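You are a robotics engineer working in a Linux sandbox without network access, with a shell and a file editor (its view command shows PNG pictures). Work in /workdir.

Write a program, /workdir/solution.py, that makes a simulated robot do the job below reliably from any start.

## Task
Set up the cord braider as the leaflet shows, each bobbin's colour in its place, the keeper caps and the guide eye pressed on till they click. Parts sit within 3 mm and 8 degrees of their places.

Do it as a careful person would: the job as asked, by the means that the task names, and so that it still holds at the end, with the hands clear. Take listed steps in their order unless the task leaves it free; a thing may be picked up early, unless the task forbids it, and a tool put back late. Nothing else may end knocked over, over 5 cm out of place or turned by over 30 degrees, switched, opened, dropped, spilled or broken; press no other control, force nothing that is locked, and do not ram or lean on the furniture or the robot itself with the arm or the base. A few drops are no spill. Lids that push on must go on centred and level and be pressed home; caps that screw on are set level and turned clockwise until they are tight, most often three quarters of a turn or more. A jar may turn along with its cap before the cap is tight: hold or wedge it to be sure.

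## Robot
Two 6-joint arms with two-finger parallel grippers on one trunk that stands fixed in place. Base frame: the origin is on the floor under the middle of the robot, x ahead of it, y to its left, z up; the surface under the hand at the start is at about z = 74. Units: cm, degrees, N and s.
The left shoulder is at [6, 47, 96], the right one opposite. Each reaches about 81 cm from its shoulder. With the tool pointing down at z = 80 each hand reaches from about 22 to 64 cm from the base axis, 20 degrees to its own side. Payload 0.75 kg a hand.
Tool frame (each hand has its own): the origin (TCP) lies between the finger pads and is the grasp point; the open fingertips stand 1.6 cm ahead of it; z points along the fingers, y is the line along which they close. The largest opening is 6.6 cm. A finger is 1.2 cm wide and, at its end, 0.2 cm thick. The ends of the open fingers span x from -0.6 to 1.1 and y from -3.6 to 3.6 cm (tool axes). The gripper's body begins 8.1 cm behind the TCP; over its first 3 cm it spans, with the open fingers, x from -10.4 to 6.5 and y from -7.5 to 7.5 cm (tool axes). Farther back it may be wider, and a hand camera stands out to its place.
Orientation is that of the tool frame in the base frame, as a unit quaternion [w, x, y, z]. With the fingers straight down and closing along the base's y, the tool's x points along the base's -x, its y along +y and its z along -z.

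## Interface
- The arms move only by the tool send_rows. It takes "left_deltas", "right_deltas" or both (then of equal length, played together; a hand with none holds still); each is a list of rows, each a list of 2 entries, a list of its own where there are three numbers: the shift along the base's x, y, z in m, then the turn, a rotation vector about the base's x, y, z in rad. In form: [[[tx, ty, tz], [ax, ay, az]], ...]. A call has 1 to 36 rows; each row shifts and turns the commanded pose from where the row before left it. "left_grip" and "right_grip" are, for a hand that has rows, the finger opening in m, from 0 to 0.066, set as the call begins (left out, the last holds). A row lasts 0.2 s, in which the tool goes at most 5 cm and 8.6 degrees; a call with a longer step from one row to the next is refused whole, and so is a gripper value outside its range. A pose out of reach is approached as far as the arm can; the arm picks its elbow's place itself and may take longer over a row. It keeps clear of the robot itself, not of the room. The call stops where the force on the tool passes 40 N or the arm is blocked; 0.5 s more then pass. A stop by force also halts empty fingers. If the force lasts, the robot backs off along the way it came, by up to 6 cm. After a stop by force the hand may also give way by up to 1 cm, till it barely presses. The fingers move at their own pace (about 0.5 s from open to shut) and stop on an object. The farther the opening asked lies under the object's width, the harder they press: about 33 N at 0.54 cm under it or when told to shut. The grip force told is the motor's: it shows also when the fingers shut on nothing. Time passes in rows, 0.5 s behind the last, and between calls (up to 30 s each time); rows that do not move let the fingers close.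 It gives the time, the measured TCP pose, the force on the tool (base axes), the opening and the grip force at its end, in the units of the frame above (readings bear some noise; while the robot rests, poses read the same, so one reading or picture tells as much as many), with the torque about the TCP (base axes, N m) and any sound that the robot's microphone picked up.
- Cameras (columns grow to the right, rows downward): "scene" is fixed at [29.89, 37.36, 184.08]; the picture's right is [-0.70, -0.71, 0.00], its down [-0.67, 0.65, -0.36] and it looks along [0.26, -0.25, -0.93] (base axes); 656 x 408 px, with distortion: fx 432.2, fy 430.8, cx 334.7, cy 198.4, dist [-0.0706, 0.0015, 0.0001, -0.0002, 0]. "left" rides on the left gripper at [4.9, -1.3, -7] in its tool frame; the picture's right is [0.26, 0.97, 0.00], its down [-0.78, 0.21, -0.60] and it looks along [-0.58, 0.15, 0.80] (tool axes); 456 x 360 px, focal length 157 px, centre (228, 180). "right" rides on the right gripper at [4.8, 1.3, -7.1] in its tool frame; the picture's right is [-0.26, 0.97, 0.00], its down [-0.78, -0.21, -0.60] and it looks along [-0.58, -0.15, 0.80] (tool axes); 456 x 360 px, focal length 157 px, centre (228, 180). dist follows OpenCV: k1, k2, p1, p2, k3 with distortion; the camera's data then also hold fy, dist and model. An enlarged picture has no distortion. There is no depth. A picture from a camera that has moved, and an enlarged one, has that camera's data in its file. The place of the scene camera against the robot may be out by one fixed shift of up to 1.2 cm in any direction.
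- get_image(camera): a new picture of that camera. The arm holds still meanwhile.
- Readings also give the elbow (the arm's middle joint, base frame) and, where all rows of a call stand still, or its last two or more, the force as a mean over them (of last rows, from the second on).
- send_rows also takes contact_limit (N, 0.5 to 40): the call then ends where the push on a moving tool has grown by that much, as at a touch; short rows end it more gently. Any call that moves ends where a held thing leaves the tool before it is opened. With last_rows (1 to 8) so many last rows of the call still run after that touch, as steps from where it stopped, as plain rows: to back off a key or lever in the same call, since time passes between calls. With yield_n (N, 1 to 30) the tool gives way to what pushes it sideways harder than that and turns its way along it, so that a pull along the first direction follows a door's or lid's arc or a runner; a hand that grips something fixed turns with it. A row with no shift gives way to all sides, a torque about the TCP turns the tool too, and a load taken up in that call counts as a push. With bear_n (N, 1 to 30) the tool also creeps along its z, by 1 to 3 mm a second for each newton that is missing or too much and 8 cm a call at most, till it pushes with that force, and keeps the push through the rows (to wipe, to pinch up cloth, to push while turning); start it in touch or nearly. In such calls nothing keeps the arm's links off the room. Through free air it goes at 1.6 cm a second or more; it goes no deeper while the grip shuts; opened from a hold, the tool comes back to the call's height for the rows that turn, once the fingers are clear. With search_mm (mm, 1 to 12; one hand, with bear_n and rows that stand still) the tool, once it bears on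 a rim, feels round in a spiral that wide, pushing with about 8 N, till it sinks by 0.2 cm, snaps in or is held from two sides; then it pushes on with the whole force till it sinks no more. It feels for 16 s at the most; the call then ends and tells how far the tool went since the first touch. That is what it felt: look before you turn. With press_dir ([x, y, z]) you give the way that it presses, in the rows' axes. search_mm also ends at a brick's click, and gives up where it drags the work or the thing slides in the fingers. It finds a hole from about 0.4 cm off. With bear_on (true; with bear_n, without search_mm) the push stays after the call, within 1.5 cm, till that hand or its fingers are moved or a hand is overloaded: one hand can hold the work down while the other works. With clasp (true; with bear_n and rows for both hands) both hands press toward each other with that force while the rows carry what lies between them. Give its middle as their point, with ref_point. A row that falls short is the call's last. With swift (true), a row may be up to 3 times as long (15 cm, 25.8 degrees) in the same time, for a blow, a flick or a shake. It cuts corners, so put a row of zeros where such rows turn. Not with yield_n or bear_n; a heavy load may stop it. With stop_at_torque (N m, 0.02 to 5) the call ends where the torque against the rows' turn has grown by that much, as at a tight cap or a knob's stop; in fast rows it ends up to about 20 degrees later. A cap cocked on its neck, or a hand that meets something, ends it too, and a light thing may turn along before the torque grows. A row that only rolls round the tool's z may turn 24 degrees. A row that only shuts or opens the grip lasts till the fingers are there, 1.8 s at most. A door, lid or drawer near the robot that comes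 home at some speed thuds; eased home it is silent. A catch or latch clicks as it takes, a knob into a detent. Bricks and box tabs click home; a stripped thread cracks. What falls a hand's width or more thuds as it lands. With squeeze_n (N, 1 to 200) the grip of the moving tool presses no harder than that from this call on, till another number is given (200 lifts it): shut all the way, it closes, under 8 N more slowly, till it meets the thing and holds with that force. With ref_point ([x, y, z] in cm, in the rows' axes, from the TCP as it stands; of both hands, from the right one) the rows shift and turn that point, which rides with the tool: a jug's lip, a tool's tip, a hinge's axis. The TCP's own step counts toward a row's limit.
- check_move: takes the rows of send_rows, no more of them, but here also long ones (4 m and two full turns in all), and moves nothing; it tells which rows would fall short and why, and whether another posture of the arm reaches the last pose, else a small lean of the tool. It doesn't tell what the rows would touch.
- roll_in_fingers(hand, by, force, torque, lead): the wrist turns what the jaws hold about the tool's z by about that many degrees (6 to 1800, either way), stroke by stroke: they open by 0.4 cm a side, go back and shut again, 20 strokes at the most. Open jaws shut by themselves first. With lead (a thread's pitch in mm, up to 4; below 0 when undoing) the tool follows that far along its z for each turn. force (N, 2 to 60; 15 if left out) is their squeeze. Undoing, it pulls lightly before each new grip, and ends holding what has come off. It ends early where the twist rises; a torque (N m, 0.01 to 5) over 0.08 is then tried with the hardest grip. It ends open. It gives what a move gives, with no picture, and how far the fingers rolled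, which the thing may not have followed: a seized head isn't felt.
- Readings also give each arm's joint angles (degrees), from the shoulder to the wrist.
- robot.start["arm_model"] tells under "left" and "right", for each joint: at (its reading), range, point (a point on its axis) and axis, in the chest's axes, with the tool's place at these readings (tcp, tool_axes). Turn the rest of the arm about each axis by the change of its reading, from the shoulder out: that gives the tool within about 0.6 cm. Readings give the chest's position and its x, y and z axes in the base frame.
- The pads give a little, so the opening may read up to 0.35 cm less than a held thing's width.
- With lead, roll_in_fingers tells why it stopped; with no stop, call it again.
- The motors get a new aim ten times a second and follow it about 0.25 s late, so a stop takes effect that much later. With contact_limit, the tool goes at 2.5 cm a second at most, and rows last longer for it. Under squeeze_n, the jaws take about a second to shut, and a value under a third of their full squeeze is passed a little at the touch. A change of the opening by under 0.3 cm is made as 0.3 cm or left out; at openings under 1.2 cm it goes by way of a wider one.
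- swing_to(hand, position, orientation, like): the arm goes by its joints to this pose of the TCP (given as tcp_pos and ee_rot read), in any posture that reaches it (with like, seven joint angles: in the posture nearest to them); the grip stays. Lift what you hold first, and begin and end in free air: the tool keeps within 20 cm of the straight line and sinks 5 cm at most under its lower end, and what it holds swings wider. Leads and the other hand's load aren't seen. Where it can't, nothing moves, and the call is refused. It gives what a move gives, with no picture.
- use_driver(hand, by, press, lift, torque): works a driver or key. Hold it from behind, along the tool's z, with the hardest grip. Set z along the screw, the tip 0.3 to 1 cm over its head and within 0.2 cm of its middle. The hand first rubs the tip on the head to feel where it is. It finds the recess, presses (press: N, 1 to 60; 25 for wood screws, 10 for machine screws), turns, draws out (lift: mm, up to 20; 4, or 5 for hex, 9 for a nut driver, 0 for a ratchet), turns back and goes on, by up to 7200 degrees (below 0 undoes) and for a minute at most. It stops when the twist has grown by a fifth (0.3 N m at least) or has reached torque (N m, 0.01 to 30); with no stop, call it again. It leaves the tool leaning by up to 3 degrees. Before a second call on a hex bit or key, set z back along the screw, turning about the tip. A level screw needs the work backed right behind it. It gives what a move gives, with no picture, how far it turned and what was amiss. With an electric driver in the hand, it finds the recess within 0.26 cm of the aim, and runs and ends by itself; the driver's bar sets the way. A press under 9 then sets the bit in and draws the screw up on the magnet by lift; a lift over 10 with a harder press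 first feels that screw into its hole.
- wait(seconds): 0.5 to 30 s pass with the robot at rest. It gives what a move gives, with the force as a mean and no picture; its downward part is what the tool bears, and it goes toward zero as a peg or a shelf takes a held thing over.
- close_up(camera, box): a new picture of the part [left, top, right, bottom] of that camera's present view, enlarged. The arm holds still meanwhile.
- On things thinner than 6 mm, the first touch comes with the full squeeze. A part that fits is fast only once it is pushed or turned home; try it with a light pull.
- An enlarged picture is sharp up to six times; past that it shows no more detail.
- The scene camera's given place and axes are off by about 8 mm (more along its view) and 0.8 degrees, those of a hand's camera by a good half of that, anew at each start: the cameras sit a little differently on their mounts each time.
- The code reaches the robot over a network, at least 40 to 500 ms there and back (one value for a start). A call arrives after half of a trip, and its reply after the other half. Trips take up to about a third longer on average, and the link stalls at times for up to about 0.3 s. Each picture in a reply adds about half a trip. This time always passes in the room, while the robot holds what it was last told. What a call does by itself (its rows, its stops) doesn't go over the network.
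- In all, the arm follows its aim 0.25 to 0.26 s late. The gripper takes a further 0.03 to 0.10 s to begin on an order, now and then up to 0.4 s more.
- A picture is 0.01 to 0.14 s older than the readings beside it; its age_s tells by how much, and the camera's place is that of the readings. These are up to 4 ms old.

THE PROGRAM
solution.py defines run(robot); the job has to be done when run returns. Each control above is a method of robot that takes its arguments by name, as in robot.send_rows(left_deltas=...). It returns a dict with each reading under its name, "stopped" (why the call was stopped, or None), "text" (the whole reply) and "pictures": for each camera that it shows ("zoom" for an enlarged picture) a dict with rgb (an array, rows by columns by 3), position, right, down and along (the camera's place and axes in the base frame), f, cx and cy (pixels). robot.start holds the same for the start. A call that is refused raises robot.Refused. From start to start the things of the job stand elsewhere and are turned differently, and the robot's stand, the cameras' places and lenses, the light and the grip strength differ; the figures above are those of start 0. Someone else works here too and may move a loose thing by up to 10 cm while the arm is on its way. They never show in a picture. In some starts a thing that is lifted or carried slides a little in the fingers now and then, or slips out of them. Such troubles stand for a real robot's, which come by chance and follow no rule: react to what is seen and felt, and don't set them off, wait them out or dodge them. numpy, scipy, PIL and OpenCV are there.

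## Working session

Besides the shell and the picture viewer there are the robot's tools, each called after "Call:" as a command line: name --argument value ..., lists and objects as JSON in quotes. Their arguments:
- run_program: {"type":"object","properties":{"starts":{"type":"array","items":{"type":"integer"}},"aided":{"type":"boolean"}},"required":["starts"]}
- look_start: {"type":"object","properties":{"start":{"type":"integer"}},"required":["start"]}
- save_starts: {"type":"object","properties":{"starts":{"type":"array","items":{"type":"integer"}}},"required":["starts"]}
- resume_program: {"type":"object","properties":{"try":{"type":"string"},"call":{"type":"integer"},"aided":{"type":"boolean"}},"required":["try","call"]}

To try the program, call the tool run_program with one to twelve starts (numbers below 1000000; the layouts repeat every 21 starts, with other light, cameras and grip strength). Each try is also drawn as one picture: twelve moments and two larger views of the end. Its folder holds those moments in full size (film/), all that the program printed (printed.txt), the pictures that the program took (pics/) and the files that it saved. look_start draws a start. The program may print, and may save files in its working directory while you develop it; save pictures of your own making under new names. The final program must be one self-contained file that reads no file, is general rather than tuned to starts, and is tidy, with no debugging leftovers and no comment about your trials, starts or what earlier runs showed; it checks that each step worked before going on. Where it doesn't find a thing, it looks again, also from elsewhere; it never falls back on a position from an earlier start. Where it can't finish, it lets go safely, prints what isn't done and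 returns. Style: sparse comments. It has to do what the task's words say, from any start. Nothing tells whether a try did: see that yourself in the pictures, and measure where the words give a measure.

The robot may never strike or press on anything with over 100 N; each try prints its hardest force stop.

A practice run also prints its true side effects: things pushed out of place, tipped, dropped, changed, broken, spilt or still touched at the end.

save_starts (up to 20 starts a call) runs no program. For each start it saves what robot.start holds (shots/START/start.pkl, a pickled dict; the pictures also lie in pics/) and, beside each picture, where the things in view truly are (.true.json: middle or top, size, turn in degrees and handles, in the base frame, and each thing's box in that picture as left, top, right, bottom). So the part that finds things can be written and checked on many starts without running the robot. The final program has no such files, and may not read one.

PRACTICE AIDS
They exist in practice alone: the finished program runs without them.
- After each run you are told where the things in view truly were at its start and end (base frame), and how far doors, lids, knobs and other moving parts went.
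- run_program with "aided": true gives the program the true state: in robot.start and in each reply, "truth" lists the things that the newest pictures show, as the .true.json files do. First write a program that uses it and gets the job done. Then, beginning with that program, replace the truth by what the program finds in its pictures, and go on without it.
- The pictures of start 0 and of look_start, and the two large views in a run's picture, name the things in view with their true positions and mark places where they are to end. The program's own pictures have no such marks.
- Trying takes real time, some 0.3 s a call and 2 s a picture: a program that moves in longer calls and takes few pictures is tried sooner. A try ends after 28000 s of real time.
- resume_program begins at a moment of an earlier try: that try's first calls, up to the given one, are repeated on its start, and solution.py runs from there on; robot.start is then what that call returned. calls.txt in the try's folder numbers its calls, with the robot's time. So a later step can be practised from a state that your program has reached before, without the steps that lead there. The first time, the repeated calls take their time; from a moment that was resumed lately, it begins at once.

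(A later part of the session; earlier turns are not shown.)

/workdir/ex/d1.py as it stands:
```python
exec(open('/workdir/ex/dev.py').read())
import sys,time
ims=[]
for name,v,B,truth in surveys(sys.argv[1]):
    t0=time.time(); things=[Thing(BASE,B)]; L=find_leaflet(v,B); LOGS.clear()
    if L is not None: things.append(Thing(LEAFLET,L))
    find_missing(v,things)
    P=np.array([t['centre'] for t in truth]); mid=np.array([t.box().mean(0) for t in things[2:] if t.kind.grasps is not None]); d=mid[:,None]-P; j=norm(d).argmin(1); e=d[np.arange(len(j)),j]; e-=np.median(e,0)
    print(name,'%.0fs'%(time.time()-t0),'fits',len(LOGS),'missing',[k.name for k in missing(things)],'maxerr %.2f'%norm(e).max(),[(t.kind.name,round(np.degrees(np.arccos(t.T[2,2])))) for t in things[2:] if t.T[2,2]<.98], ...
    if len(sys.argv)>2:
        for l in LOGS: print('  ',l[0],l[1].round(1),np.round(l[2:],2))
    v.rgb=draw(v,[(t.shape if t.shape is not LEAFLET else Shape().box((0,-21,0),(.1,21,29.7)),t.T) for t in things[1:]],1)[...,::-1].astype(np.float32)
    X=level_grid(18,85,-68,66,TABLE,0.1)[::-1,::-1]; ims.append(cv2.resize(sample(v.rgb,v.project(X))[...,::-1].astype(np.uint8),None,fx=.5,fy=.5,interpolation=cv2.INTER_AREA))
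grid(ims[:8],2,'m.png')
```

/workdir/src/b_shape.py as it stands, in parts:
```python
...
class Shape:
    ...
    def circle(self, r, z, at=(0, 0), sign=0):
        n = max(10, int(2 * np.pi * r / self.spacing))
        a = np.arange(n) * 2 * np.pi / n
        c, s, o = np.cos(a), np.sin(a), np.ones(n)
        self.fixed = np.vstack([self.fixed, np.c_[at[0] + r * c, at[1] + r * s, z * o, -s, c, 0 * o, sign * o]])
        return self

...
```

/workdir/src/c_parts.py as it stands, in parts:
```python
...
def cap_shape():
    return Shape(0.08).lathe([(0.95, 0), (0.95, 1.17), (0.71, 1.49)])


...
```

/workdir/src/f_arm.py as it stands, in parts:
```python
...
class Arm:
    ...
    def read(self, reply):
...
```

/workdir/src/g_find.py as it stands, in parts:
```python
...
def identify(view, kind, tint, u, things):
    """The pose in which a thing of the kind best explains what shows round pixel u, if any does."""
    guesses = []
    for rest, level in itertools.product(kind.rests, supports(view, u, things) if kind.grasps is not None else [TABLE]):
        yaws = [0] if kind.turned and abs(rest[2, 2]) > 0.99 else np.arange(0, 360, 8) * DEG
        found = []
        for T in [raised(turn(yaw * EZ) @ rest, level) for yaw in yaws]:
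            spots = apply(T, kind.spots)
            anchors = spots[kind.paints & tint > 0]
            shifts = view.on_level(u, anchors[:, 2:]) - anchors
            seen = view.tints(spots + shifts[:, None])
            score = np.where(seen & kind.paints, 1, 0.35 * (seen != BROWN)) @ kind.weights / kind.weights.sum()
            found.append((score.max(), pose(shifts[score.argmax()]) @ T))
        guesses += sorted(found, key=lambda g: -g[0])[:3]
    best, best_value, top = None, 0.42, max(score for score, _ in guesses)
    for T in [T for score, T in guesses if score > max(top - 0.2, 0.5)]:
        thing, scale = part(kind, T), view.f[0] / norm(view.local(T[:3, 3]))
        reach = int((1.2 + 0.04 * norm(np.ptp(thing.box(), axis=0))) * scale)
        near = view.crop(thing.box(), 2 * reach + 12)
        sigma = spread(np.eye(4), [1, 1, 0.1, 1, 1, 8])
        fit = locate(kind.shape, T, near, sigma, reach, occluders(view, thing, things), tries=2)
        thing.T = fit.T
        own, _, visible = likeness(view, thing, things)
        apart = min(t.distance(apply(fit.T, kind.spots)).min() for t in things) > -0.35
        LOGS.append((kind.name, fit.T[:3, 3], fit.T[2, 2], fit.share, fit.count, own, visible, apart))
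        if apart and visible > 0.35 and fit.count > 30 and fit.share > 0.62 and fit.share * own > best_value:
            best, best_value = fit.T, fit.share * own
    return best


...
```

```bash
cd /workdir; python - <<'E'
s=open('src/c_parts.py').read()
s=s.replace("(0.95, 1.17), (0.71, 1.49)])","(0.95, 1.17), (0.71, 1.49)]).circle(0.47, 0)")
open('src/c_parts.py','w').write(s)
s=open('src/g_find.py').read()
s=s.replace("best, best_value, top = None, 0.42, max","best, most, top = None, 0, max")
s=s.replace('''        if apart and visible > 0.35 and fit.count > 30 and fit.share > 0.62 and fit.share * own > best_value:
            best, best_value = fit.T, fit.share * own
''','''        evidence = (fit.share - 0.5) * fit.count * own
        if apart and visible > 0.35 and own > 0.5 and fit.share > 0.62 and evidence > max(most, 10):
            best, most = fit.T, evidence
''')
open('src/g_find.py','w').write(s)
E
python ex/d1.py '*' v 2>&1 | grep -E "carrier holder|start" | cut -c1-170
```

```text
015_start15 7s fits 125 missing [] maxerr 1.03 []
   carrier holder [43.5 33.7 74.2] [  1.     0.78 414.     1.     1.     1.  ]
   carrier holder [43.4 33.6 74.3] [  1.     0.78 414.     1.     1.     1.  ]
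   carrier holder [42.8 33.4 74.2] [  1.     0.3  414.     0.97   1.     1.  ]
016_start21 10s fits 159 missing ['carrier'] maxerr 0.67 []
   carrier holder [39.  41.8 74.1] [  1.     0.31 415.     1.     1.     1.  ]
   carrier holder [39.2 41.8 74.1] [  1.     0.76 415.     0.97   1.     1.  ]
   carrier holder [38.5 42.2 73.6] [  1.     0.91 415.     1.     1.     1.  ]
016_start25 5s fits 89 missing [] maxerr 0.34 []
   carrier holder [44.6 28.5 74.3] [  1.     0.61 414.     1.     1.     1.  ]
   carrier holder [44.6 28.1 74. ] [  1.     0.34 414.     1.     1.     1.  ]
   carrier holder [44.3 28.3 73.8] [  1.     0.94 414.     1.     1.     1.  ]
016_start30 8s fits 148 missing ['carrier holder'] maxerr 2.80 [('carrier', 101)]
   carrier holder [42.3 37.4 73.7] [  1.     0.46 414.     0.7    1.     1.  ]
   carrier holder [44.5 36.5 74.2] [  1.     0.3  414.     0.97   1.     1.  ]
   carrier holder [42.6 39.2 74.6] [  1.     0.22 416.     0.83   1.     1.  ]
016_start31 9s fits 282 missing ['carrier holder', 'guide eye'] maxerr 0.32 [('carrier', 99)]
   carrier holder [35.5 15.1 74.3] [  1.     0.55 415.     1.     1.     1.  ]
   carrier holder [35.3 15.1 74. ] [  1.     0.37 415.     0.97   1.     1.  ]
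   carrier holder [33.4 17.4 74. ] [  1.     0.23 342.     0.67   1.     1.  ]
016_start33 15s fits 243 missing ['carrier'] maxerr 0.85 []
   carrier holder [45.5 50.4 74.5] [  1.     0.68 414.     1.     1.     1.  ]
   carrier holder [45.8 50.7 74.2] [  1.     0.93 414.     1.     1.     1.  ]
   carrier holder [46.9 50.  74.5] [  1.     0.32 414.     0.93   1.     1.  ]
016_start35 5s fits 104 missing [] maxerr 0.65 []
   carrier holder [46.2 27.6 74.6] [  1.     0.64 414.     1.     1.     1.  ]
   carrier holder [45.9 27.3 74.3] [  1.     0.43 414.     1.     1.     1.  ]
   carrier holder [46.6 27.4 74. ] [  1.     0.45 414.     1.     1.     1.  ]
016_start39 5s fits 86 missing [] maxerr 0.19 []
   carrier holder [45.1 17.8 74.3] [  1.     0.58 414.     1.     1.     1.  ]
   carrier holder [45.1 17.6 73.8] [  1.     0.81 414.     1.     1.     1.  ]
   carrier holder [45.  17.6 73.9] [  1.    0.8 414.    1.    1.    1. ]
016_start49 5s fits 89 missing [] maxerr 0.21 []
   carrier holder [45.3 38.2 74.4] [  1.     0.72 414.     1.     1.     1.  ]
   carrier holder [45.2 37.9 73.7] [  1.     0.41 415.     1.     1.     1.  ]
   carrier holder [45.  38.1 73.7] [  1.     0.94 415.     1.     1.     1.  ]
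016_start53 17s fits 332 missing ['keeper cap', 'carrier'] maxerr 0.65 []
   carrier holder [44.8 29.2 73.8] [  1.     0.5  346.     0.97   1.     1.  ]
   carrier holder [45.5 28.9 73.9] [  1.     0.35 415.     1.     1.     1.  ]
   carrier holder [45.2 28.8 73.8] [  1.     0.89 347.     1.     1.     1.  ]
016_start69 5s fits 87 missing [] maxerr 4.84 []
   carrier holder [44.1 32.7 73.9] [  1.     0.67 414.     1.     1.     1.  ]
   carrier holder [44.5 32.7 74. ] [  1.     0.43 414.     1.     1.     1.  ]
   carrier holder [44.6 35.1 75. ] [  1.     0.17 416.     0.83   1.     1.  ]
```

```bash
cd /workdir; ls; ls src ex; wc -l src/* ex/*.py; cat build.sh; nproc; free -g
```

```text
build.sh
ex
mont.py
pics
runs
shots
solution.py
src
src_old
start0
ex:
an3.py
an3b.py
an3c.py
base0.py
bases.pkl
cal.pkl
chk1.py
col.py
d1.py
dev.py
e1.py
e2.py
errmodel.py
errmodel2.py
fa.py
fing.py
fing2.py
fit.pkl
fitbase.py
fitparts.py
i_job_old.py
k1.py
k2.py
kin0.py
lf.py
showlog.py
t1.py
t2.py
t3.py
t4.py
t5.py
t6.py
truth.py
x3.py
x4.py
x5.py
x6.py
x7.py
x8.py
x9.py
xcommon.py
xlib.py
xs.py

src:
a_geom.py
b_kin.py
b_shape.py
c_parts.py
d_view.py
f_arm.py
g_find.py
g_scene.py
h_plan.py
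    90 src/a_geom.py
    43 src/b_kin.py
   110 src/b_shape.py
   194 src/c_parts.py
   179 src/d_view.py
   195 src/f_arm.py
   118 src/g_find.py
    72 src/g_scene.py
   119 src/h_plan.py
    19 ex/an3.py
     5 ex/an3b.py
    21 ex/an3c.py
    55 ex/base0.py
    16 ex/chk1.py
    26 ex/col.py
    14 ex/d1.py
    49 ex/dev.py
    20 ex/e1.py
    29 ex/e2.py
    49 ex/errmodel.py
    22 ex/errmodel2.py
    14 ex/fa.py
    23 ex/fing.py
    27 ex/fing2.py
    23 ex/fitbase.py
    32 ex/fitparts.py
   273 ex/i_job_old.py
    13 ex/k1.py
    12 ex/k2.py
    30 ex/kin0.py
     9 ex/lf.py
    12 ex/showlog.py
    10 ex/t1.py
    15 ex/t2.py
    23 ex/t3.py
    10 ex/t4.py
    19 ex/t5.py
    33 ex/t6.py
    16 ex/truth.py
    59 ex/x3.py
    23 ex/x4.py
    51 ex/x5.py
    55 ex/x6.py
    22 ex/x7.py
    26 ex/x8.py
    39 ex/x9.py
    39 ex/xcommon.py
    52 ex/xlib.py
     6 ex/xs.py
  2411 total
#!/bin/bash
# build.sh [extra files]: concatenates src (and experiment files) into solution.py
cd /workdir; cat src/*.py "$@" > solution.py; python -m pyflakes solution.py 2>/dev/null; python -c "compile(open('solution.py').read(),'s','exec')"
2
               total        used        free      shared  buff/cache   available
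Mem:               3           0           3           0           0           3
Swap:              0           0           0
```

```bash
cd /workdir; cat src/a_geom.py src/b_kin.py src/b_shape.py
```

```text
"""Sets up the cord braider. Lengths are in cm and angles in radians unless named otherwise."""
import copy
import itertools
import re

import cv2
import numpy as np
from scipy.optimize import linear_sum_assignment
from scipy.sparse.csgraph import dijkstra
from scipy.spatial import ConvexHull
from scipy.spatial.transform import Rotation

DEG = np.pi / 180
EX, EY, EZ = np.eye(3)
SCALE = np.r_[1, 1, 1, DEG, DEG, DEG]


# ---------------------------------------------------------------- geometry

def rot(v):
    return cv2.Rodrigues(np.asarray(v, float))[0]


def rotvec(R):
    return Rotation.from_matrix(R[:3, :3]).as_rotvec()


def norm(v):
    return np.linalg.norm(v, axis=-1)


def unit(v):
    return v / np.maximum(norm(v), 1e-9)[..., None]


def pose(t=(0, 0, 0), R=np.eye(3)):
    T = np.zeros(np.broadcast_shapes(np.shape(t)[:-1], R.shape[:-2]) + (4, 4))
    T[..., :3, :3], T[..., :3, 3], T[..., 3, 3] = R[..., :3, :3], t, 1
    return T


def raised(T, height):
    return pose((0, 0, height)) @ T


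def turn(v):
    return pose(R=rot(v))


def inv(T):
    return np.linalg.inv(T)


def apply(T, X):
    if T.ndim > 2:
        return X @ np.swapaxes(T[:, :3, :3], 1, 2) + T[:, None, :3, 3]
    return np.asarray(X, float) @ T[:3, :3].T + T[:3, 3]


def nudged(T, d):
    """T shifted by d[:3] and turned about its own origin by d[3:], both in world axes."""
    return pose(T[:3, 3] + d[:3], rot(d[3:]) @ T[:3, :3])


def offset(T, T0):
    return np.r_[T[:3, 3] - T0[:3, 3], rotvec(T[:3, :3] @ T0[:3, :3].T)]


def swing(a, b):
    """The least rotation that takes direction a to direction b."""
    c = np.cross(a, b)
    if norm(c) < 1e-9:
        c = 1e-8 * np.cross(a, EX if abs(a[0]) < 0.9 else EY)
    return rot(unit(c) * np.arctan2(norm(c), np.dot(a, b)))


def heading(v):
    return np.arctan2(v[1], v[0])


def angle(a, b):
    return np.arccos(np.clip((a * b).sum(-1), -1, 1))


def spread(T, sigma):
    """The covariance, in world axes, of errors of these sizes (cm and degrees) along and about the axes of T."""
    A = np.kron(np.eye(2), T[:3, :3]) * (sigma * SCALE)
    return A @ A.T


# ---------------------------------------------------------------- arm kinematics

UPPER, CRANK_ANGLE, FORE, HAND = np.hypot(5.955, 30), np.arctan2(5.955, 30), 30.0, 19.98


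def euler_zy(a, b):
    ca, sa, cb, sb = np.cos(a), np.sin(a), np.cos(b), np.sin(b)
    return np.stack([ca * cb, -sa, ca * sb, sa * cb, ca, sa * sb, -sb, 0 * sa, cb], -1).reshape(*np.shape(a), 3, 3)


def elbow(shoulder, q):
    return shoulder + euler_zy(q[..., 0], q[..., 1]) @ [5.955, 0, 30]


def forward(shoulder, q):
    a, b, c, d, e, f = np.moveaxis(q, -1, 0)
    fore = euler_zy(a, b + c)
    R = fore @ euler_zy(d, e) @ euler_zy(f, 0 * f)
    return pose(elbow(shoulder, q) + FORE * fore[..., 2] + HAND * R[..., 2], R)


def jacobian(q):
    T = forward(np.zeros(3), q + np.vstack([np.zeros(6), 1e-5 * np.eye(6)]))
    return np.array([offset(moved, T[0]) for moved in T[1:]]).T / 1e-5


def inverse(shoulder, T):
    """Joint angles, with the wrist bent downward, for a stack of tool poses; NaN where out of reach."""
    d = T[..., :3, 3] - HAND * T[..., :3, 2] - shoulder
    c = ((d * d).sum(-1) - UPPER ** 2 - FORE ** 2) / (2 * UPPER * FORE)
    bend = np.arccos(np.where(np.abs(c) < 1, c, np.nan))
    waist = np.arctan2(d[..., 1], d[..., 0])
    lift = np.arctan2(norm(d[..., :2]), d[..., 2]) - np.arctan2(FORE * np.sin(bend), UPPER + FORE * np.cos(bend))
    W = np.swapaxes(euler_zy(waist, lift + bend), -1, -2) @ T[..., :3, :3]
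    return np.stack([waist, lift - CRANK_ANGLE, bend + CRANK_ANGLE, np.arctan2(W[..., 1, 2], W[..., 0, 2]),
                     np.arccos(np.clip(W[..., 2, 2], -1, 1)), np.arctan2(W[..., 2, 1], -W[..., 2, 0])], -1)


def hand_axes(azimuth, lean):
    """Tool axes with the jaws level and the fingers leaning from straight down toward the azimuth."""
    return euler_zy(*np.broadcast_arrays(azimuth, np.pi - lean))


# ---------------------------------------------------------------- shapes

def box_corners(lo, hi):
    return np.array(list(itertools.product(*zip(lo, hi))), float)


def skin_points(corners, spacing):
    """Points on the surface of the convex hull of the corners, about spacing apart."""
    corners = np.asarray(corners, float)
    points = [corners]
    for face in corners[ConvexHull(corners).simplices]:
        n = int(np.ceil(norm(face - face[[1, 2, 0]]).max() / spacing * 2))
        points.append(np.array([(i, j, n - i - j) for i in range(n + 1) for j in range(n + 1 - i)]) @ face / n)
    points = np.vstack(points)
    return points[np.sort(np.unique(np.floor(points / spacing), axis=0, return_index=True)[1])]


class Shape:
    """A rigid thing: convex solids, and the edges by which a camera knows it."""

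    def __init__(self, spacing=0.2):
        self.spacing = spacing
        self.hulls, self.corners, self.cones, self.bodies = [], [], [], []
        self.fixed = np.zeros((0, 7))

    def line(self, a, b, sign=0):
        self.fixed = np.vstack([self.fixed, self._samples(a, b, sign)])
        return self

    def _samples(self, a, b, sign=0):
        a, b = np.asarray(a, float), np.asarray(b, float)
        n = max(1, int(norm(b - a) / self.spacing))
        s = (np.arange(n)[:, None] + 0.5) / n
        return np.c_[a + s * (b - a), np.tile(np.r_[unit(b - a), sign], (n, 1))]

    def loop(self, points):
        for a, b in zip(points, np.roll(points, -1, axis=0)):
            self.line(a, b)
        return self

    def circle(self, r, z, at=(0, 0), sign=0):
        n = max(10, int(2 * np.pi * r / self.spacing))
        a = np.arange(n) * 2 * np.pi / n
        c, s, o = np.cos(a), np.sin(a), np.ones(n)
        self.fixed = np.vstack([self.fixed, np.c_[at[0] + r * c, at[1] + r * s, z * o, -s, c, 0 * o, sign * o]])
        return self

    def solid(self, points):
        points = np.asarray(points, float)
        self.hulls.append(np.unique(ConvexHull(points).equations.round(5), axis=0))
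        self.corners.append(points)
        return self

    def box(self, lo, hi, edges=True):
        points = box_corners(lo, hi)
        if edges:
            for a, b in itertools.combinations(points, 2):
                if np.count_nonzero(a != b) == 1:
                    self.line(a, b)
        self.bodies.append((points.mean(0), np.ptp(points, axis=0) / 2, False))
        return self.solid(points)

    def lathe(self, profile, at=(0, 0), edges=True):
        """A convex turned piece; profile lists (radius, z) from the bottom up."""
        if edges:
            for r, z in profile:
                self.circle(r, z, at)
            self.cones += [(at, *p, *q) for p, q in zip(profile, profile[1:])]
        r, z = np.array(profile, float).T
        self.bodies.append((np.r_[at, (z[0] + z[-1]) / 2], np.r_[r.max(), r.max(), np.ptp(z) / 2], True))
        a = np.arange(20) * np.pi / 10
        return self.solid([(at[0] + r * np.cos(b), at[1] + r * np.sin(b), z) for r, z in profile for b in a])

    def bounds(self):
        points = np.vstack(self.corners)
        return box_corners(points.min(0), points.max(0))

    def hides(self, eye, X, skin=0.02):
        """Which of the points X lie behind this shape, shrunk by skin, as seen from eye."""
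        hidden = np.zeros(len(X), bool)
        for planes in self.hulls:
            start = X @ planes[:, :3].T + planes[:, 3] + skin
            slope = (eye - X) @ planes[:, :3].T
            s = -start / np.where(np.abs(slope) < 1e-9, 1e-9, slope)
            enter = np.where(slope < 0, s, 0).max(1, initial=0)
            hidden |= enter < np.where(slope >= 0, s, 1).min(1, initial=1)
        return hidden

    def edges(self, eye):
        """Rows of point, tangent and contrast sign for the edges that show from eye."""
        rows = [self.fixed]
        for at, r0, z0, r1, z1 in self.cones:
            d = eye[:2] - at
            c = (r0 + (r1 - r0) * (eye[2] - z0) / (z1 - z0)) / max(norm(d), 1e-6)
            if abs(c) < 1:
                for a in heading(d) + np.array([1, -1]) * np.arccos(c):
                    u = np.array([np.cos(a), np.sin(a)])
                    rows.append(self._samples(np.r_[at + r0 * u, z0], np.r_[at + r1 * u, z1]))
        rows = np.vstack(rows)
        return rows[~self.hides(eye, rows[:, :3])]

    def distance(self, X):
        best = np.full(X.shape[:-1], np.inf)
        for centre, half, round_ in self.bodies:
            d = np.abs(X - centre)
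            d = np.stack([norm(d[..., :2]), d[..., 2]], -1) - half[1:] if round_ else d - half
            best = np.minimum(best, norm(np.maximum(d, 0)) + np.minimum(d.max(-1), 0))
        return best
```

```bash
cd /workdir; cat src/c_parts.py src/d_view.py
```

```text
# ---------------------------------------------------------------- the kit and the hand

TABLE, DECK = 74.0, 78.6
HOLES = np.array([(4.4, 4.4), (4.4, -4.4), (-4.4, 4.4), (-4.4, -4.4)])
OPEN = 6.6


def base_shape():
    s = Shape(0.3).box((-8.2, -11, -1.8), (8.2, 11, 0))
    for at in ((4.4, 0), (-4.4, 0), (0, 4.4), (0, -4.4)):
        s.circle(2.97, 0, at, -1).circle(3.32, 0, at, 1).circle(0.435, 0.02, at, 1)
    for at in HOLES:
        s.circle(0.51, 0, at)
    for y in (9, -9):
        s.box((-1.09, y - 1.09, 0), (1.09, y + 1.09, 3.13)).circle(0.5, 3.13, (0, y))
    s.box((-0.49, -16.89, -0.5), (0.49, -15.91, 1.55))
    s.box((-8.8, -19.2, -4.6), (8.8, 11.2, -3.6), False).box((-7.6, -10.4, -3.4), (7.6, 10.4, -1.8), False)
    s.lathe([(2.3, -3.4), (2.3, -1.0)], (0, -16.4), False).lathe([(1.1, -1.0), (1.1, -0.5)], (0, -16.4), False)
    return s.box((-1.5, -15, -3.4), (1.5, -10, -2.0), False)


def carrier_shape():
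    s = Shape(0.12).lathe([(0.3, 0), (0.45, 0.2), (0.45, 1.6)]).lathe([(1.7, 1.6), (1.7, 1.9)])
    return s.lathe([(1.0, 1.9), (1.0, 3.2)]).lathe([(0.4, 3.2), (0.4, 9.2), (0.28, 9.5)])


def bobbin_shape():
    s = Shape(0.15).lathe([(1.9, 0), (1.9, 0.3)]).lathe([(1.76, 0.3), (1.76, 4.9)], edges=False)
    s.cones.append(((0, 0), 1.76, 0.3, 1.76, 4.9))
    s.lathe([(1.9, 4.9), (1.9, 5.2)])
    for r, z in itertools.product((1.67, 0.76), (0, 5.2)):
        s.circle(r, z)
    return s


def arch_shape():
    s = Shape(0.25).box((-10.2, -1.4, 12.5), (10.2, 1.4, 13.7)).circle(0.79, 13.7)
    for x in (9, -9):
        s.lathe([(0.35, 0), (0.5, 0.2), (0.5, 12.5)], (x, 0))
    return s


def crank_shape():
    s = Shape(0.12).box((-1.2, -1.2, 0), (1.2, 1.2, 2.0)).box((1.2, -0.65, 1.3), (5.6, 0.65, 2.0))
    s.loop([(0.55, 0.55, 2), (0.55, -0.55, 2), (-0.55, -0.55, 2), (-0.55, 0.55, 2)])
    knob = [(0.55, 2.0), (0.96, 2.93), (0.93, 4.8), (0.78, 5.0)]
    s.cones += [((4.85, 0), *p, *q) for p, q in zip(knob, knob[1:])]
    return s.lathe(knob, (4.85, 0), False).circle(0.85, 4.95, (4.85, 0))


def cap_shape():
    return Shape(0.08).lathe([(0.95, 0), (0.95, 1.17), (0.71, 1.49)]).circle(0.47, 0)


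def eye_shape():
    s = Shape(0.08).lathe([(0.55, 0), (0.66, 0.2), (0.66, 0.8)]).lathe([(1.18, 0.8), (1.18, 1.68), (1.12, 1.8)])
    return s.circle(0.485, 1.8)


BASE = base_shape()
STAND = Shape().box((-20, -70, TABLE), (17.6, 70, 83.4), False)
LEAFLET = Shape().box((-0.3, -21.5, 0), (0.5, 21.5, 30), False)
ARCH_BLOCK = (-11.2, -2.5, -0.6), (11.2, 2.5, 3.4)
CRANK_BLOCK = (-6.45, -2.8, -2), (9.05, 2.8, 0)

# Finger points are (x, distance outward from the pad, z) in the tool's axes.
FINGER_TIP = np.array([(0.8, 0, 1.6), (-0.12, 0, 1.6), (0.8, 0.29, 1.6), (-0.12, 0.29, 1.6), (-2.8, 0.78, -5.7),
                       (-2.7, 3.0, -5.7), (1.85, 2.5, -3.4), (1.8, 0.55, -3.6), (2.1, 0.8, -5.8)])
FINGER_ROOT = np.array([(1.8, 0.6, -3.6), (1.85, 2.5, -3.4), (2.2, 3.3, -4.1), (1.9, 4.6, -5.1), (2.2, 0.8, -5.8),
                        (2.1, 4.8, -5.9), (-2.8, 0.8, -5.7), (-2.8, 4.2, -5.7), (-2.8, 0.8, -8.2), (2.2, 0.8, -8.2),
                        (2.1, 4.2, -8.2), (-2.8, 4.2, -8.2)])
HAND_BLOCKS = [((-2.8, -7.3, -11.6), (1.6, 7.3, -8.1)), ((-10.4, -2.3, -14.5), (-2.8, 2.3, -9.6)),
               ((-3.6, -3.6, -23), (3.2, 3.6, -11.6))]
HAND_CAMERA = [(x, y, z) for x, z in ((1.6, -8.1), (4.3, -7.5), (5.6, -6.6), (6.6, -7.9), (5.3, -9), (1.6, -9.5))
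               for y in (-2.2, 2.2)]


def fingers(gap):
    s = Shape(0.1)
    for side in (1, -1):
        def place(p):
            return (np.asarray(p, float) + [0, gap / 2, 0]) * [1, side, 1]
        s.solid(place(FINGER_TIP)).solid(place(FINGER_ROOT))
        s.line(place((0.8, 0, 1.6)), place((-0.12, 0, 1.6))).line(place((-0.18, 0.02, 1.43)), place((-2.2, 0.6, -4)))
        s.line(place((0.85, 0.39, 1.37)), place((1.75, 2.29, -3)))
    return s


def hand_shape():
    s = Shape().box((-2.8, -7.5, -8.1), (2.2, 7.5, -3), False).box((-2, -5.5, -3), (1.8, 5.5, 1.6), False)
    for lo, hi in HAND_BLOCKS + [(np.min(HAND_CAMERA, 0), np.max(HAND_CAMERA, 0))]:
        s.box(lo, hi, False)
    return s


HAND_SHAPE, FOREARM = hand_shape(), Shape().lathe([(4.5, -3), (4.5, 33)], edges=False)
FINGER_POINTS = np.vstack([FINGER_TIP[:4], skin_points(FINGER_TIP, 0.9), skin_points(FINGER_ROOT, 1.5)])
BODY_POINTS = np.vstack([skin_points(HAND_CAMERA, 1.0)] + [skin_points(box_corners(*b), spacing)
                                                           for b, spacing in zip(HAND_BLOCKS, (1.6, 1.6, 3.0))])


def hand_points(gap):
    one = FINGER_POINTS + [0, gap / 2, 0]
    return np.vstack([one, one * [1, -1, 1], BODY_POINTS])



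# Tints: red over green, green over blue, and brightness, as logarithms relative to the table top.
BROWN, WOOD, RED, BLUE, GOLD, ORANGE, GREEN, WHITE, GREY, DARK = 1 << np.arange(10)
METAL = WHITE | GREY | DARK
TINTS = np.array([(BROWN, 0.02, 0, 0), (BROWN, 0.04, 0.02, -0.6), (WOOD, 0.04, 0.13, 0.25), (WOOD, 0.07, 0.17, -0.3),
                  (RED, 0.55, -0.16, 0), (RED, 1.3, -0.15, -0.3), (BLUE, -0.3, -0.75, 0.1), (BLUE, -0.5, -1, 0),
                  (GOLD, 0.07, 0.55, 0.4), (GOLD, 0.11, 1, -0.1), (ORANGE, 0.43, 0.5, 0.2), (ORANGE, 0.52, 0.9, -0.1),
                  (GREEN, -0.6, 0, -0.2), (WHITE, -0.17, -0.2, 0.8), (GREY, -0.17, -0.21, 0.2), (DARK, -0.18, -0.24, -0.65)])
PAD = np.array([0.3, 0, 1.0])
ALL_ROUND, ACROSS, LEVEL, CANTED = range(0, 360, 10), (0, 180), [0], range(-36, 37, 6)


class Kind:
    """A kind of thing: the tints of its solids, the turns at which it can lie, and the grips that it offers.

    A grip is (lowest point of the fingertips, width, azimuths, cants of the jaws, cost).
    """

    def __init__(self, name, shape, paints, rests=((0, 0, 0),), turned=False, opening=OPEN, grips=()):
        self.name, self.shape, self.turned, self.opening = name, shape, turned, opening
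        self.points = np.vstack([skin_points(c, 1.0) for c in shape.corners])
        self.rests = [turn(np.multiply(r, DEG)) for r in rests]
        self.rests = [raised(T, -apply(T, self.points)[:, 2].min()) for T in self.rests]
        rng = np.random.default_rng(0)
        self.spots = np.vstack([0.15 * c.mean(0) + 0.85 * rng.choice(skin_points(c, 0.3), 30) for c in shape.corners])
        self.paints = np.repeat(paints, 30)
        self.weights = np.repeat([ConvexHull(c).area for c in shape.corners], 30)
        self.grasps = None
        if grips:
            self.list_grasps(grips)

    def list_grasps(self, grips):
        rows = [(*point, width, cost + (cant / 14) ** 2, a * DEG, lean * DEG, cant * DEG, 100 * i + j)
                for i, (point, width, azimuths, cants, cost) in enumerate(grips)
                for a in azimuths for j, lean in enumerate(range(-100, 101, 4)) for cant in cants]
        *point, self.width, self.cost, azimuth, lean, cant, family = np.array(rows).T
        axes = Rotation.from_rotvec(np.outer(cant, EX)).as_matrix() @ hand_axes(azimuth, lean)
        point[2] = point[2] + 0.6 * np.cos(lean) + 0.7 * np.abs(np.sin(lean))
        self.grasps = pose(np.transpose(point), axes) @ pose(-PAD)
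        # Grasps of one family differ only by a turn of the part that does not show.
        self.family = np.unique(family, return_inverse=True)[1] if self.turned else np.arange(len(rows))


def tipped(*angles):
    return [(0, a, 0) for a in angles]


CARRIER = Kind("carrier", carrier_shape(), [METAL, DARK, DARK, METAL], tipped(0, 49, 100), True, 5.4,
               [((0, 0, 3.7), 0.8, ALL_ROUND, LEVEL, 0), ((0, 0, 5.6), 0.8, ALL_ROUND, LEVEL, 3)])
BOBBINS = {name: Kind(name + " bobbin", bobbin_shape(), [tint | WHITE, tint, tint | WHITE], tipped(0, 90), True, OPEN,
                      [((0, 0, 2.4), 3.8, ALL_ROUND, LEVEL, 0)])
           for name, tint in (("blue", BLUE), ("red", RED), ("gold", GOLD))}
CAP = Kind("keeper cap", cap_shape(), [ORANGE], tipped(0, 90, 180), True, 4.6, [((0, 0, 0.36), 1.9, ALL_ROUND, LEVEL, 0)])
EYE = Kind("guide eye", eye_shape(), [WHITE | GREY] * 2, tipped(0, 90, 180), True, 5.0,
           [((0, 0, 1.0), 2.36, ALL_ROUND, LEVEL, 0)])
ARCH = Kind("guide arch", arch_shape(), [METAL] * 3, [(86, 0, 0), (180, 0, 0)], False, 6.0,
            [((x, 0, 12.2), 2.9, ACROSS, CANTED, 0.2 * x * x) for x in range(-6, 7, 2)])
CRANK = Kind("crank", crank_shape(), [DARK | GREY, DARK | GREY, RED], [(0, 16, 0), (90, 0, 0), (-90, 0, 0)], False, 5.2,
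             [((0, 0, 0.5), 2.5, ACROSS, CANTED[3:-3], 0), ((4.85, 0, 3.0), 1.9, ALL_ROUND, LEVEL, 3)])
ARCH_HOLDER = Kind("arch holder", Shape().box(*ARCH_BLOCK), [WOOD])
CRANK_HOLDER = Kind("crank holder", Shape().box(*CRANK_BLOCK), [WOOD])
CARRIER_HOLDER = Kind("carrier holder", Shape().box((-6.6, -6.2, 0), (6.6, 6.2, 2.2)), [WOOD])
# What to look for, in this order: the kind, the tint to start from, and what it consists of (kind, how deep it sits).
SOUGHT = [(Kind("arch in its holder", arch_shape().box(*ARCH_BLOCK), [METAL] * 3 + [WOOD]), WOOD, {ARCH: 3.4, ARCH_HOLDER: 0}),
          (Kind("crank on its holder", crank_shape().box(*CRANK_BLOCK), [DARK | GREY, DARK | GREY, RED, WOOD]), WOOD,
           {CRANK: 1.6, CRANK_HOLDER: 0})]
SOUGHT += [(kind, tint, {kind: 0}) for kind, tint in (
    (CARRIER_HOLDER, WOOD), (ARCH_HOLDER, WOOD), (CRANK_HOLDER, WOOD), (BOBBINS["blue"], BLUE), (BOBBINS["gold"], GOLD),
    (BOBBINS["red"], RED), (CAP, ORANGE), (CRANK, RED), (ARCH, GREY | WHITE), (CARRIER, DARK), (EYE, WHITE))]
COUNTS = {kind: 1 for kind, _, _ in SOUGHT[2:]} | {CARRIER: 4, CAP: 4, BOBBINS["red"]: 2}


class Thing:
    """Something on the table. sunk is how far it has to rise to come free."""

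    def __init__(self, shape, T, kind=None, sunk=0.0):
        self.shape, self.T, self.kind, self.sunk = shape, T, kind, sunk

    def box(self):
        return apply(self.T, self.shape.bounds())

    def distance(self, X):
        return self.shape.distance(apply(inv(self.T), X))


def part(kind, T, sunk=0.0):
    return Thing(kind.shape, T, kind, sunk)

# ---------------------------------------------------------------- pictures

class View:
    """A picture with its camera pose T; blockers are (shape, pose in the camera frame) pairs."""

    def __init__(self, picture, T=None, blockers=()):
        self.rgb = np.asarray(picture["rgb"], np.float32)
        self.f = np.array([picture["f"], picture.get("fy", picture["f"])])
        self.centre = np.array([picture["cx"], picture["cy"]]) - 0.5
        self.k = picture["dist"][:2] if "dist" in picture else (0, 0)
        self.size = np.array(self.rgb.shape[1::-1])
        self.T = camera_pose(picture) if T is None else T
        self.blockers, self.table = list(blockers), None
        self.tone = np.log(cv2.GaussianBlur(self.rgb, (0, 0), 0.7) + 0.6 * np.median(self.rgb) + 10)

    def local(self, X):
        return (np.asarray(X, float) - self.T[:3, 3]) @ self.T[:3, :3]

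    def project(self, X):
        C = self.local(X)
        n = C[..., :2] / np.maximum(C[..., 2:], 0.3)
        r2 = np.minimum((n * n).sum(-1, keepdims=True), 2.0)
        return n * (1 + self.k[0] * r2 + self.k[1] * r2 * r2) * self.f + self.centre

    def ray(self, u):
        n = m = (np.asarray(u, float) - self.centre) / self.f
        for _ in range(6):
            r2 = (n * n).sum(-1, keepdims=True)
            n = m / (1 + self.k[0] * r2 + self.k[1] * r2 * r2)
        return unit(np.concatenate([n, np.ones_like(n[..., :1])], -1) @ self.T[:3, :3].T)

    def on_level(self, u, z):
        d = self.ray(u)
        return self.T[:3, 3] + d * (z - self.T[2, 3]) / np.minimum(d[..., 2:], -1e-3)

    def inside(self, u, margin=2):
        return np.all((u >= margin) & (u <= self.size - 1 - margin), axis=-1)

    def shows(self, X, others=()):
        C = self.local(X)
        seen = self.inside(self.project(X)) & (C[:, 2] > 1)
        skin = 2.5 / self.f[0]
        for shape, T in self.blockers + [(s, inv(self.T) @ P) for s, P in others]:
            back = inv(T)
            seen[seen] = ~shape.hides(back[:3, 3], apply(back, C[seen]), -skin * norm(T[:3, 3]))
        return seen

    def crop(self, X, margin):
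        u, part_view = self.project(X), copy.copy(self)
        lo = np.clip(u.min(0) - margin, 0, self.size - 8).astype(int)
        hi = np.clip(u.max(0) + margin, lo + 8, self.size).astype(int)
        part_view.rgb, part_view.tone = (image[lo[1]:hi[1], lo[0]:hi[0]] for image in (self.rgb, self.tone))
        part_view.centre, part_view.size = self.centre - lo, hi - lo
        return part_view

    def cover(self, items, grow):
        """A mask of what the blockers and the (shape, pose) items cover, widened by grow pixels."""
        mask = np.zeros(self.size[::-1], np.uint8)
        for shape, T in [(shape, self.T @ P) for shape, P in self.blockers] + items:
            for corners in shape.corners:
                if self.local(apply(T, corners))[:, 2].max() > 1:
                    cv2.fillConvexPoly(mask, cv2.convexHull(self.project(apply(T, corners)).astype(np.int32)), 1)
        return cv2.dilate(mask, np.ones((2 * grow + 1,) * 2, np.uint8))

    def tints(self, X):
        """The tint that shows toward each point of a two-dimensional array of points; none outside the picture."""
        if self.table is None:
            c = np.log(self.rgb[::4, ::4].reshape(-1, 3) + 3)
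            brown = np.all((c[:, :2] - c[:, 1:] > 0.08) & (c[:, :2] - c[:, 1:] < 0.42), axis=1)
            self.table = np.median(c[brown] if brown.any() else c, axis=0)
        u = self.project(X)
        rgb, known = sample(self.rgb, u), TINTS[:, 1:] * [1, 1, 0.25]
        c = (np.log(rgb + 3) - self.table) @ [[1, 0, 1 / 12], [-1, 1, 1 / 12], [0, -1, 1 / 12]]
        nearest = (c @ known.T - 0.5 * norm(known) ** 2).argmax(-1)
        return TINTS[nearest, 0].astype(int) * (self.inside(u) & rgb.any(-1) & (self.local(X)[..., 2] > 1))

    def outline(self, shape, T, others=()):
        """World points, pixels, picture normals and contrast signs of the visible edges."""
        rows = shape.edges(apply(inv(T), self.T[:3, 3]))
        rows = rows[self.shows(apply(T, rows[:, :3]), others)]
        X = apply(T, rows[:, :3])
        u = self.project(X)
        t = unit(self.project(X + 0.01 * rows[:, 3:6] @ T[:3, :3].T) - u)
        return X, u, np.c_[-t[:, 1], t[:, 0]], rows[:, 6]

    def steps(self, u, n, sign, reach):
        """Offsets and strengths of the colour steps along each normal."""
        s = np.arange(-reach - 2, reach + 3)
        line = u[:, None] + s[None, :, None] * n[:, None]
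        side = 1.5 * np.c_[-n[:, 1], n[:, 0]][:, None]
        a, b, c = (sample(self.tone, line + k * side) for k in (-1, 0, 1))
        mean = (a + b + c) / 3
        g = (mean[:, 2:] - mean[:, :-2]) / 2
        m = norm(g) * (g.sum(-1) * sign[:, None] >= 0)
        lo, mid, hi = m[:, :-2], m[:, 1:-1], m[:, 2:]
        peak = (mid > lo) & (mid >= hi) & (mid > 0.012) & (norm(a - c)[:, 2:-2] / 3 < 0.6 * mid + 0.005)
        shift = np.clip(0.5 * (hi - lo) / np.maximum(2 * mid - lo - hi, 1e-6), -0.5, 0.5)
        return s[2:-2] + shift, peak * mid ** 2 / (mid ** 2 + 0.04 ** 2)


def camera_pose(picture):
    axes = np.array([picture["right"], picture["down"], picture["along"]], float).T
    return pose(picture["position"], rot(rotvec(axes)))


def sample(image, u):
    u = np.asarray(u, np.float32)
    return cv2.remap(image, u[..., 0], u[..., 1], cv2.INTER_LINEAR, borderMode=cv2.BORDER_REPLICATE)


class Fit:
    """A fitted pose, the share of its visible edges that were found, their count, and how firmly they hold it."""

    def __init__(self, T, share=0.0, count=0, info=np.zeros((6, 6)), pull=np.zeros(6)):
        self.T, self.share, self.count, self.info, self.pull = T, share, count, info, pull


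def edge_terms(shape, T, view, reach, others=()):
    X, u, n, sign = view.outline(shape, T, others)
    if len(X) == 0:
        return np.zeros((0, 6)), np.zeros((0, 2 * reach + 1)), np.zeros((0, 2 * reach + 1))
    G = np.stack([((view.project(X + 0.01 * e) - u) * n).sum(1) * 100 for e in np.eye(3)], 1)
    return (np.c_[G, np.cross(X - T[:3, 3], G)], *view.steps(u, n, sign, reach))


def refine(shape, T, views, sigma, reach=6, others=(), prior=None):
    """Pulls the shape's edges onto those in the views; sigma is the spread, or covariance, about the prior."""
    prior = T if prior is None else prior
    stiff = np.linalg.inv(sigma) if np.ndim(sigma) == 2 else np.diag(1 / np.square(sigma))
    for span in (reach, max(3, reach // 2), 3):
        J, where, strength = map(np.vstack, zip(*[edge_terms(shape, T, v, span, others) for v in views]))
        if len(J) < 8:
            return Fit(T)
        d, pull = np.zeros(6), offset(prior, T)
        for width in np.geomspace(span / 2, 0.6, 6):
            w = strength * np.exp(-0.5 * ((where - (J @ d)[:, None]) / width) ** 2)
            w /= w.sum(1, keepdims=True) + 0.25
            info = J.T @ (J * w.sum(1)[:, None])
            d = np.linalg.solve(info + stiff, J.T @ (w * where).sum(1) + stiff @ pull)
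        T = nudged(T, d)
    found = (strength * (np.abs(where - (J @ d)[:, None]) < 1.3)).max(1)
    return Fit(T, float(np.minimum(found / 0.35, 1).mean()), len(J), info, stiff @ offset(T, prior))


def slide(shape, T, view, reach, others=(), keep=3):
    """The best places for the shape when slid across the picture by up to reach pixels: (score, pixel, moved pixel)."""
    X, u, n, sign = view.outline(shape, T, others)
    if len(X) < 8:
        return []
    pick = np.linspace(0, len(X) - 1, min(len(X), 160)).astype(int)
    u, n, sign = u[pick], n[pick], sign[pick]
    step = max(1.5, reach / 22)
    tone = cv2.GaussianBlur(view.tone, (0, 0), 0.6 * step)
    gx, gy = (cv2.Sobel(tone, cv2.CV_32F, *o, scale=step / 8) for o in ((1, 0), (0, 1)))
    s = np.arange(-round(reach / step), round(reach / step) + 1) * step
    shifts = np.stack(np.meshgrid(s, s), -1).reshape(-1, 2)
    at = u[:, None] + shifts
    ax, ay = sample(gx, at), sample(gy, at)
    nx, ny = n.astype(np.float32).T[:, :, None, None]
    across, along = ax * nx + ay * ny, ay * nx - ax * ny
    m = np.maximum(norm(across) - 1.5 * norm(along), 0) * (across.sum(-1) * sign[:, None] >= 0) * view.inside(at)
    score = (m / (m + 0.05)).mean(0).reshape(len(s), len(s)).astype(np.float32)
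    peaks = np.flatnonzero(score >= cv2.dilate(score, np.ones((5, 5))))
    peaks = peaks[np.argsort(-score.flat[peaks])[:keep]]
    return [(score.flat[i], u.mean(0), u.mean(0) + shifts[i]) for i in peaks]


def locate(shape, guesses, view, sigma, reach, others=(), about_camera=False, tries=3):
    """Finds the shape within reach pixels of where one of the guessed poses puts it."""
    guesses, eye = np.reshape(guesses, (-1, 4, 4)), view.T[:3, 3]
    found = [(*s, T) for T in guesses for s in slide(shape, T, view, reach, others)]
    fits = [Fit(guesses[0])]
    for _, u0, u1, T in sorted(found, key=lambda s: -s[0])[:tries]:
        moved = pose(eye, swing(view.ray(u0), view.ray(u1))) @ pose(-eye) @ T
        start = moved if about_camera else pose(moved[:3, 3], T)
        fits.append(refine(shape, start, [view], sigma, int(np.clip(reach / 4, 4, 10)), others))
    return max(fits, key=lambda f: f.share * min(f.count, 60))
```

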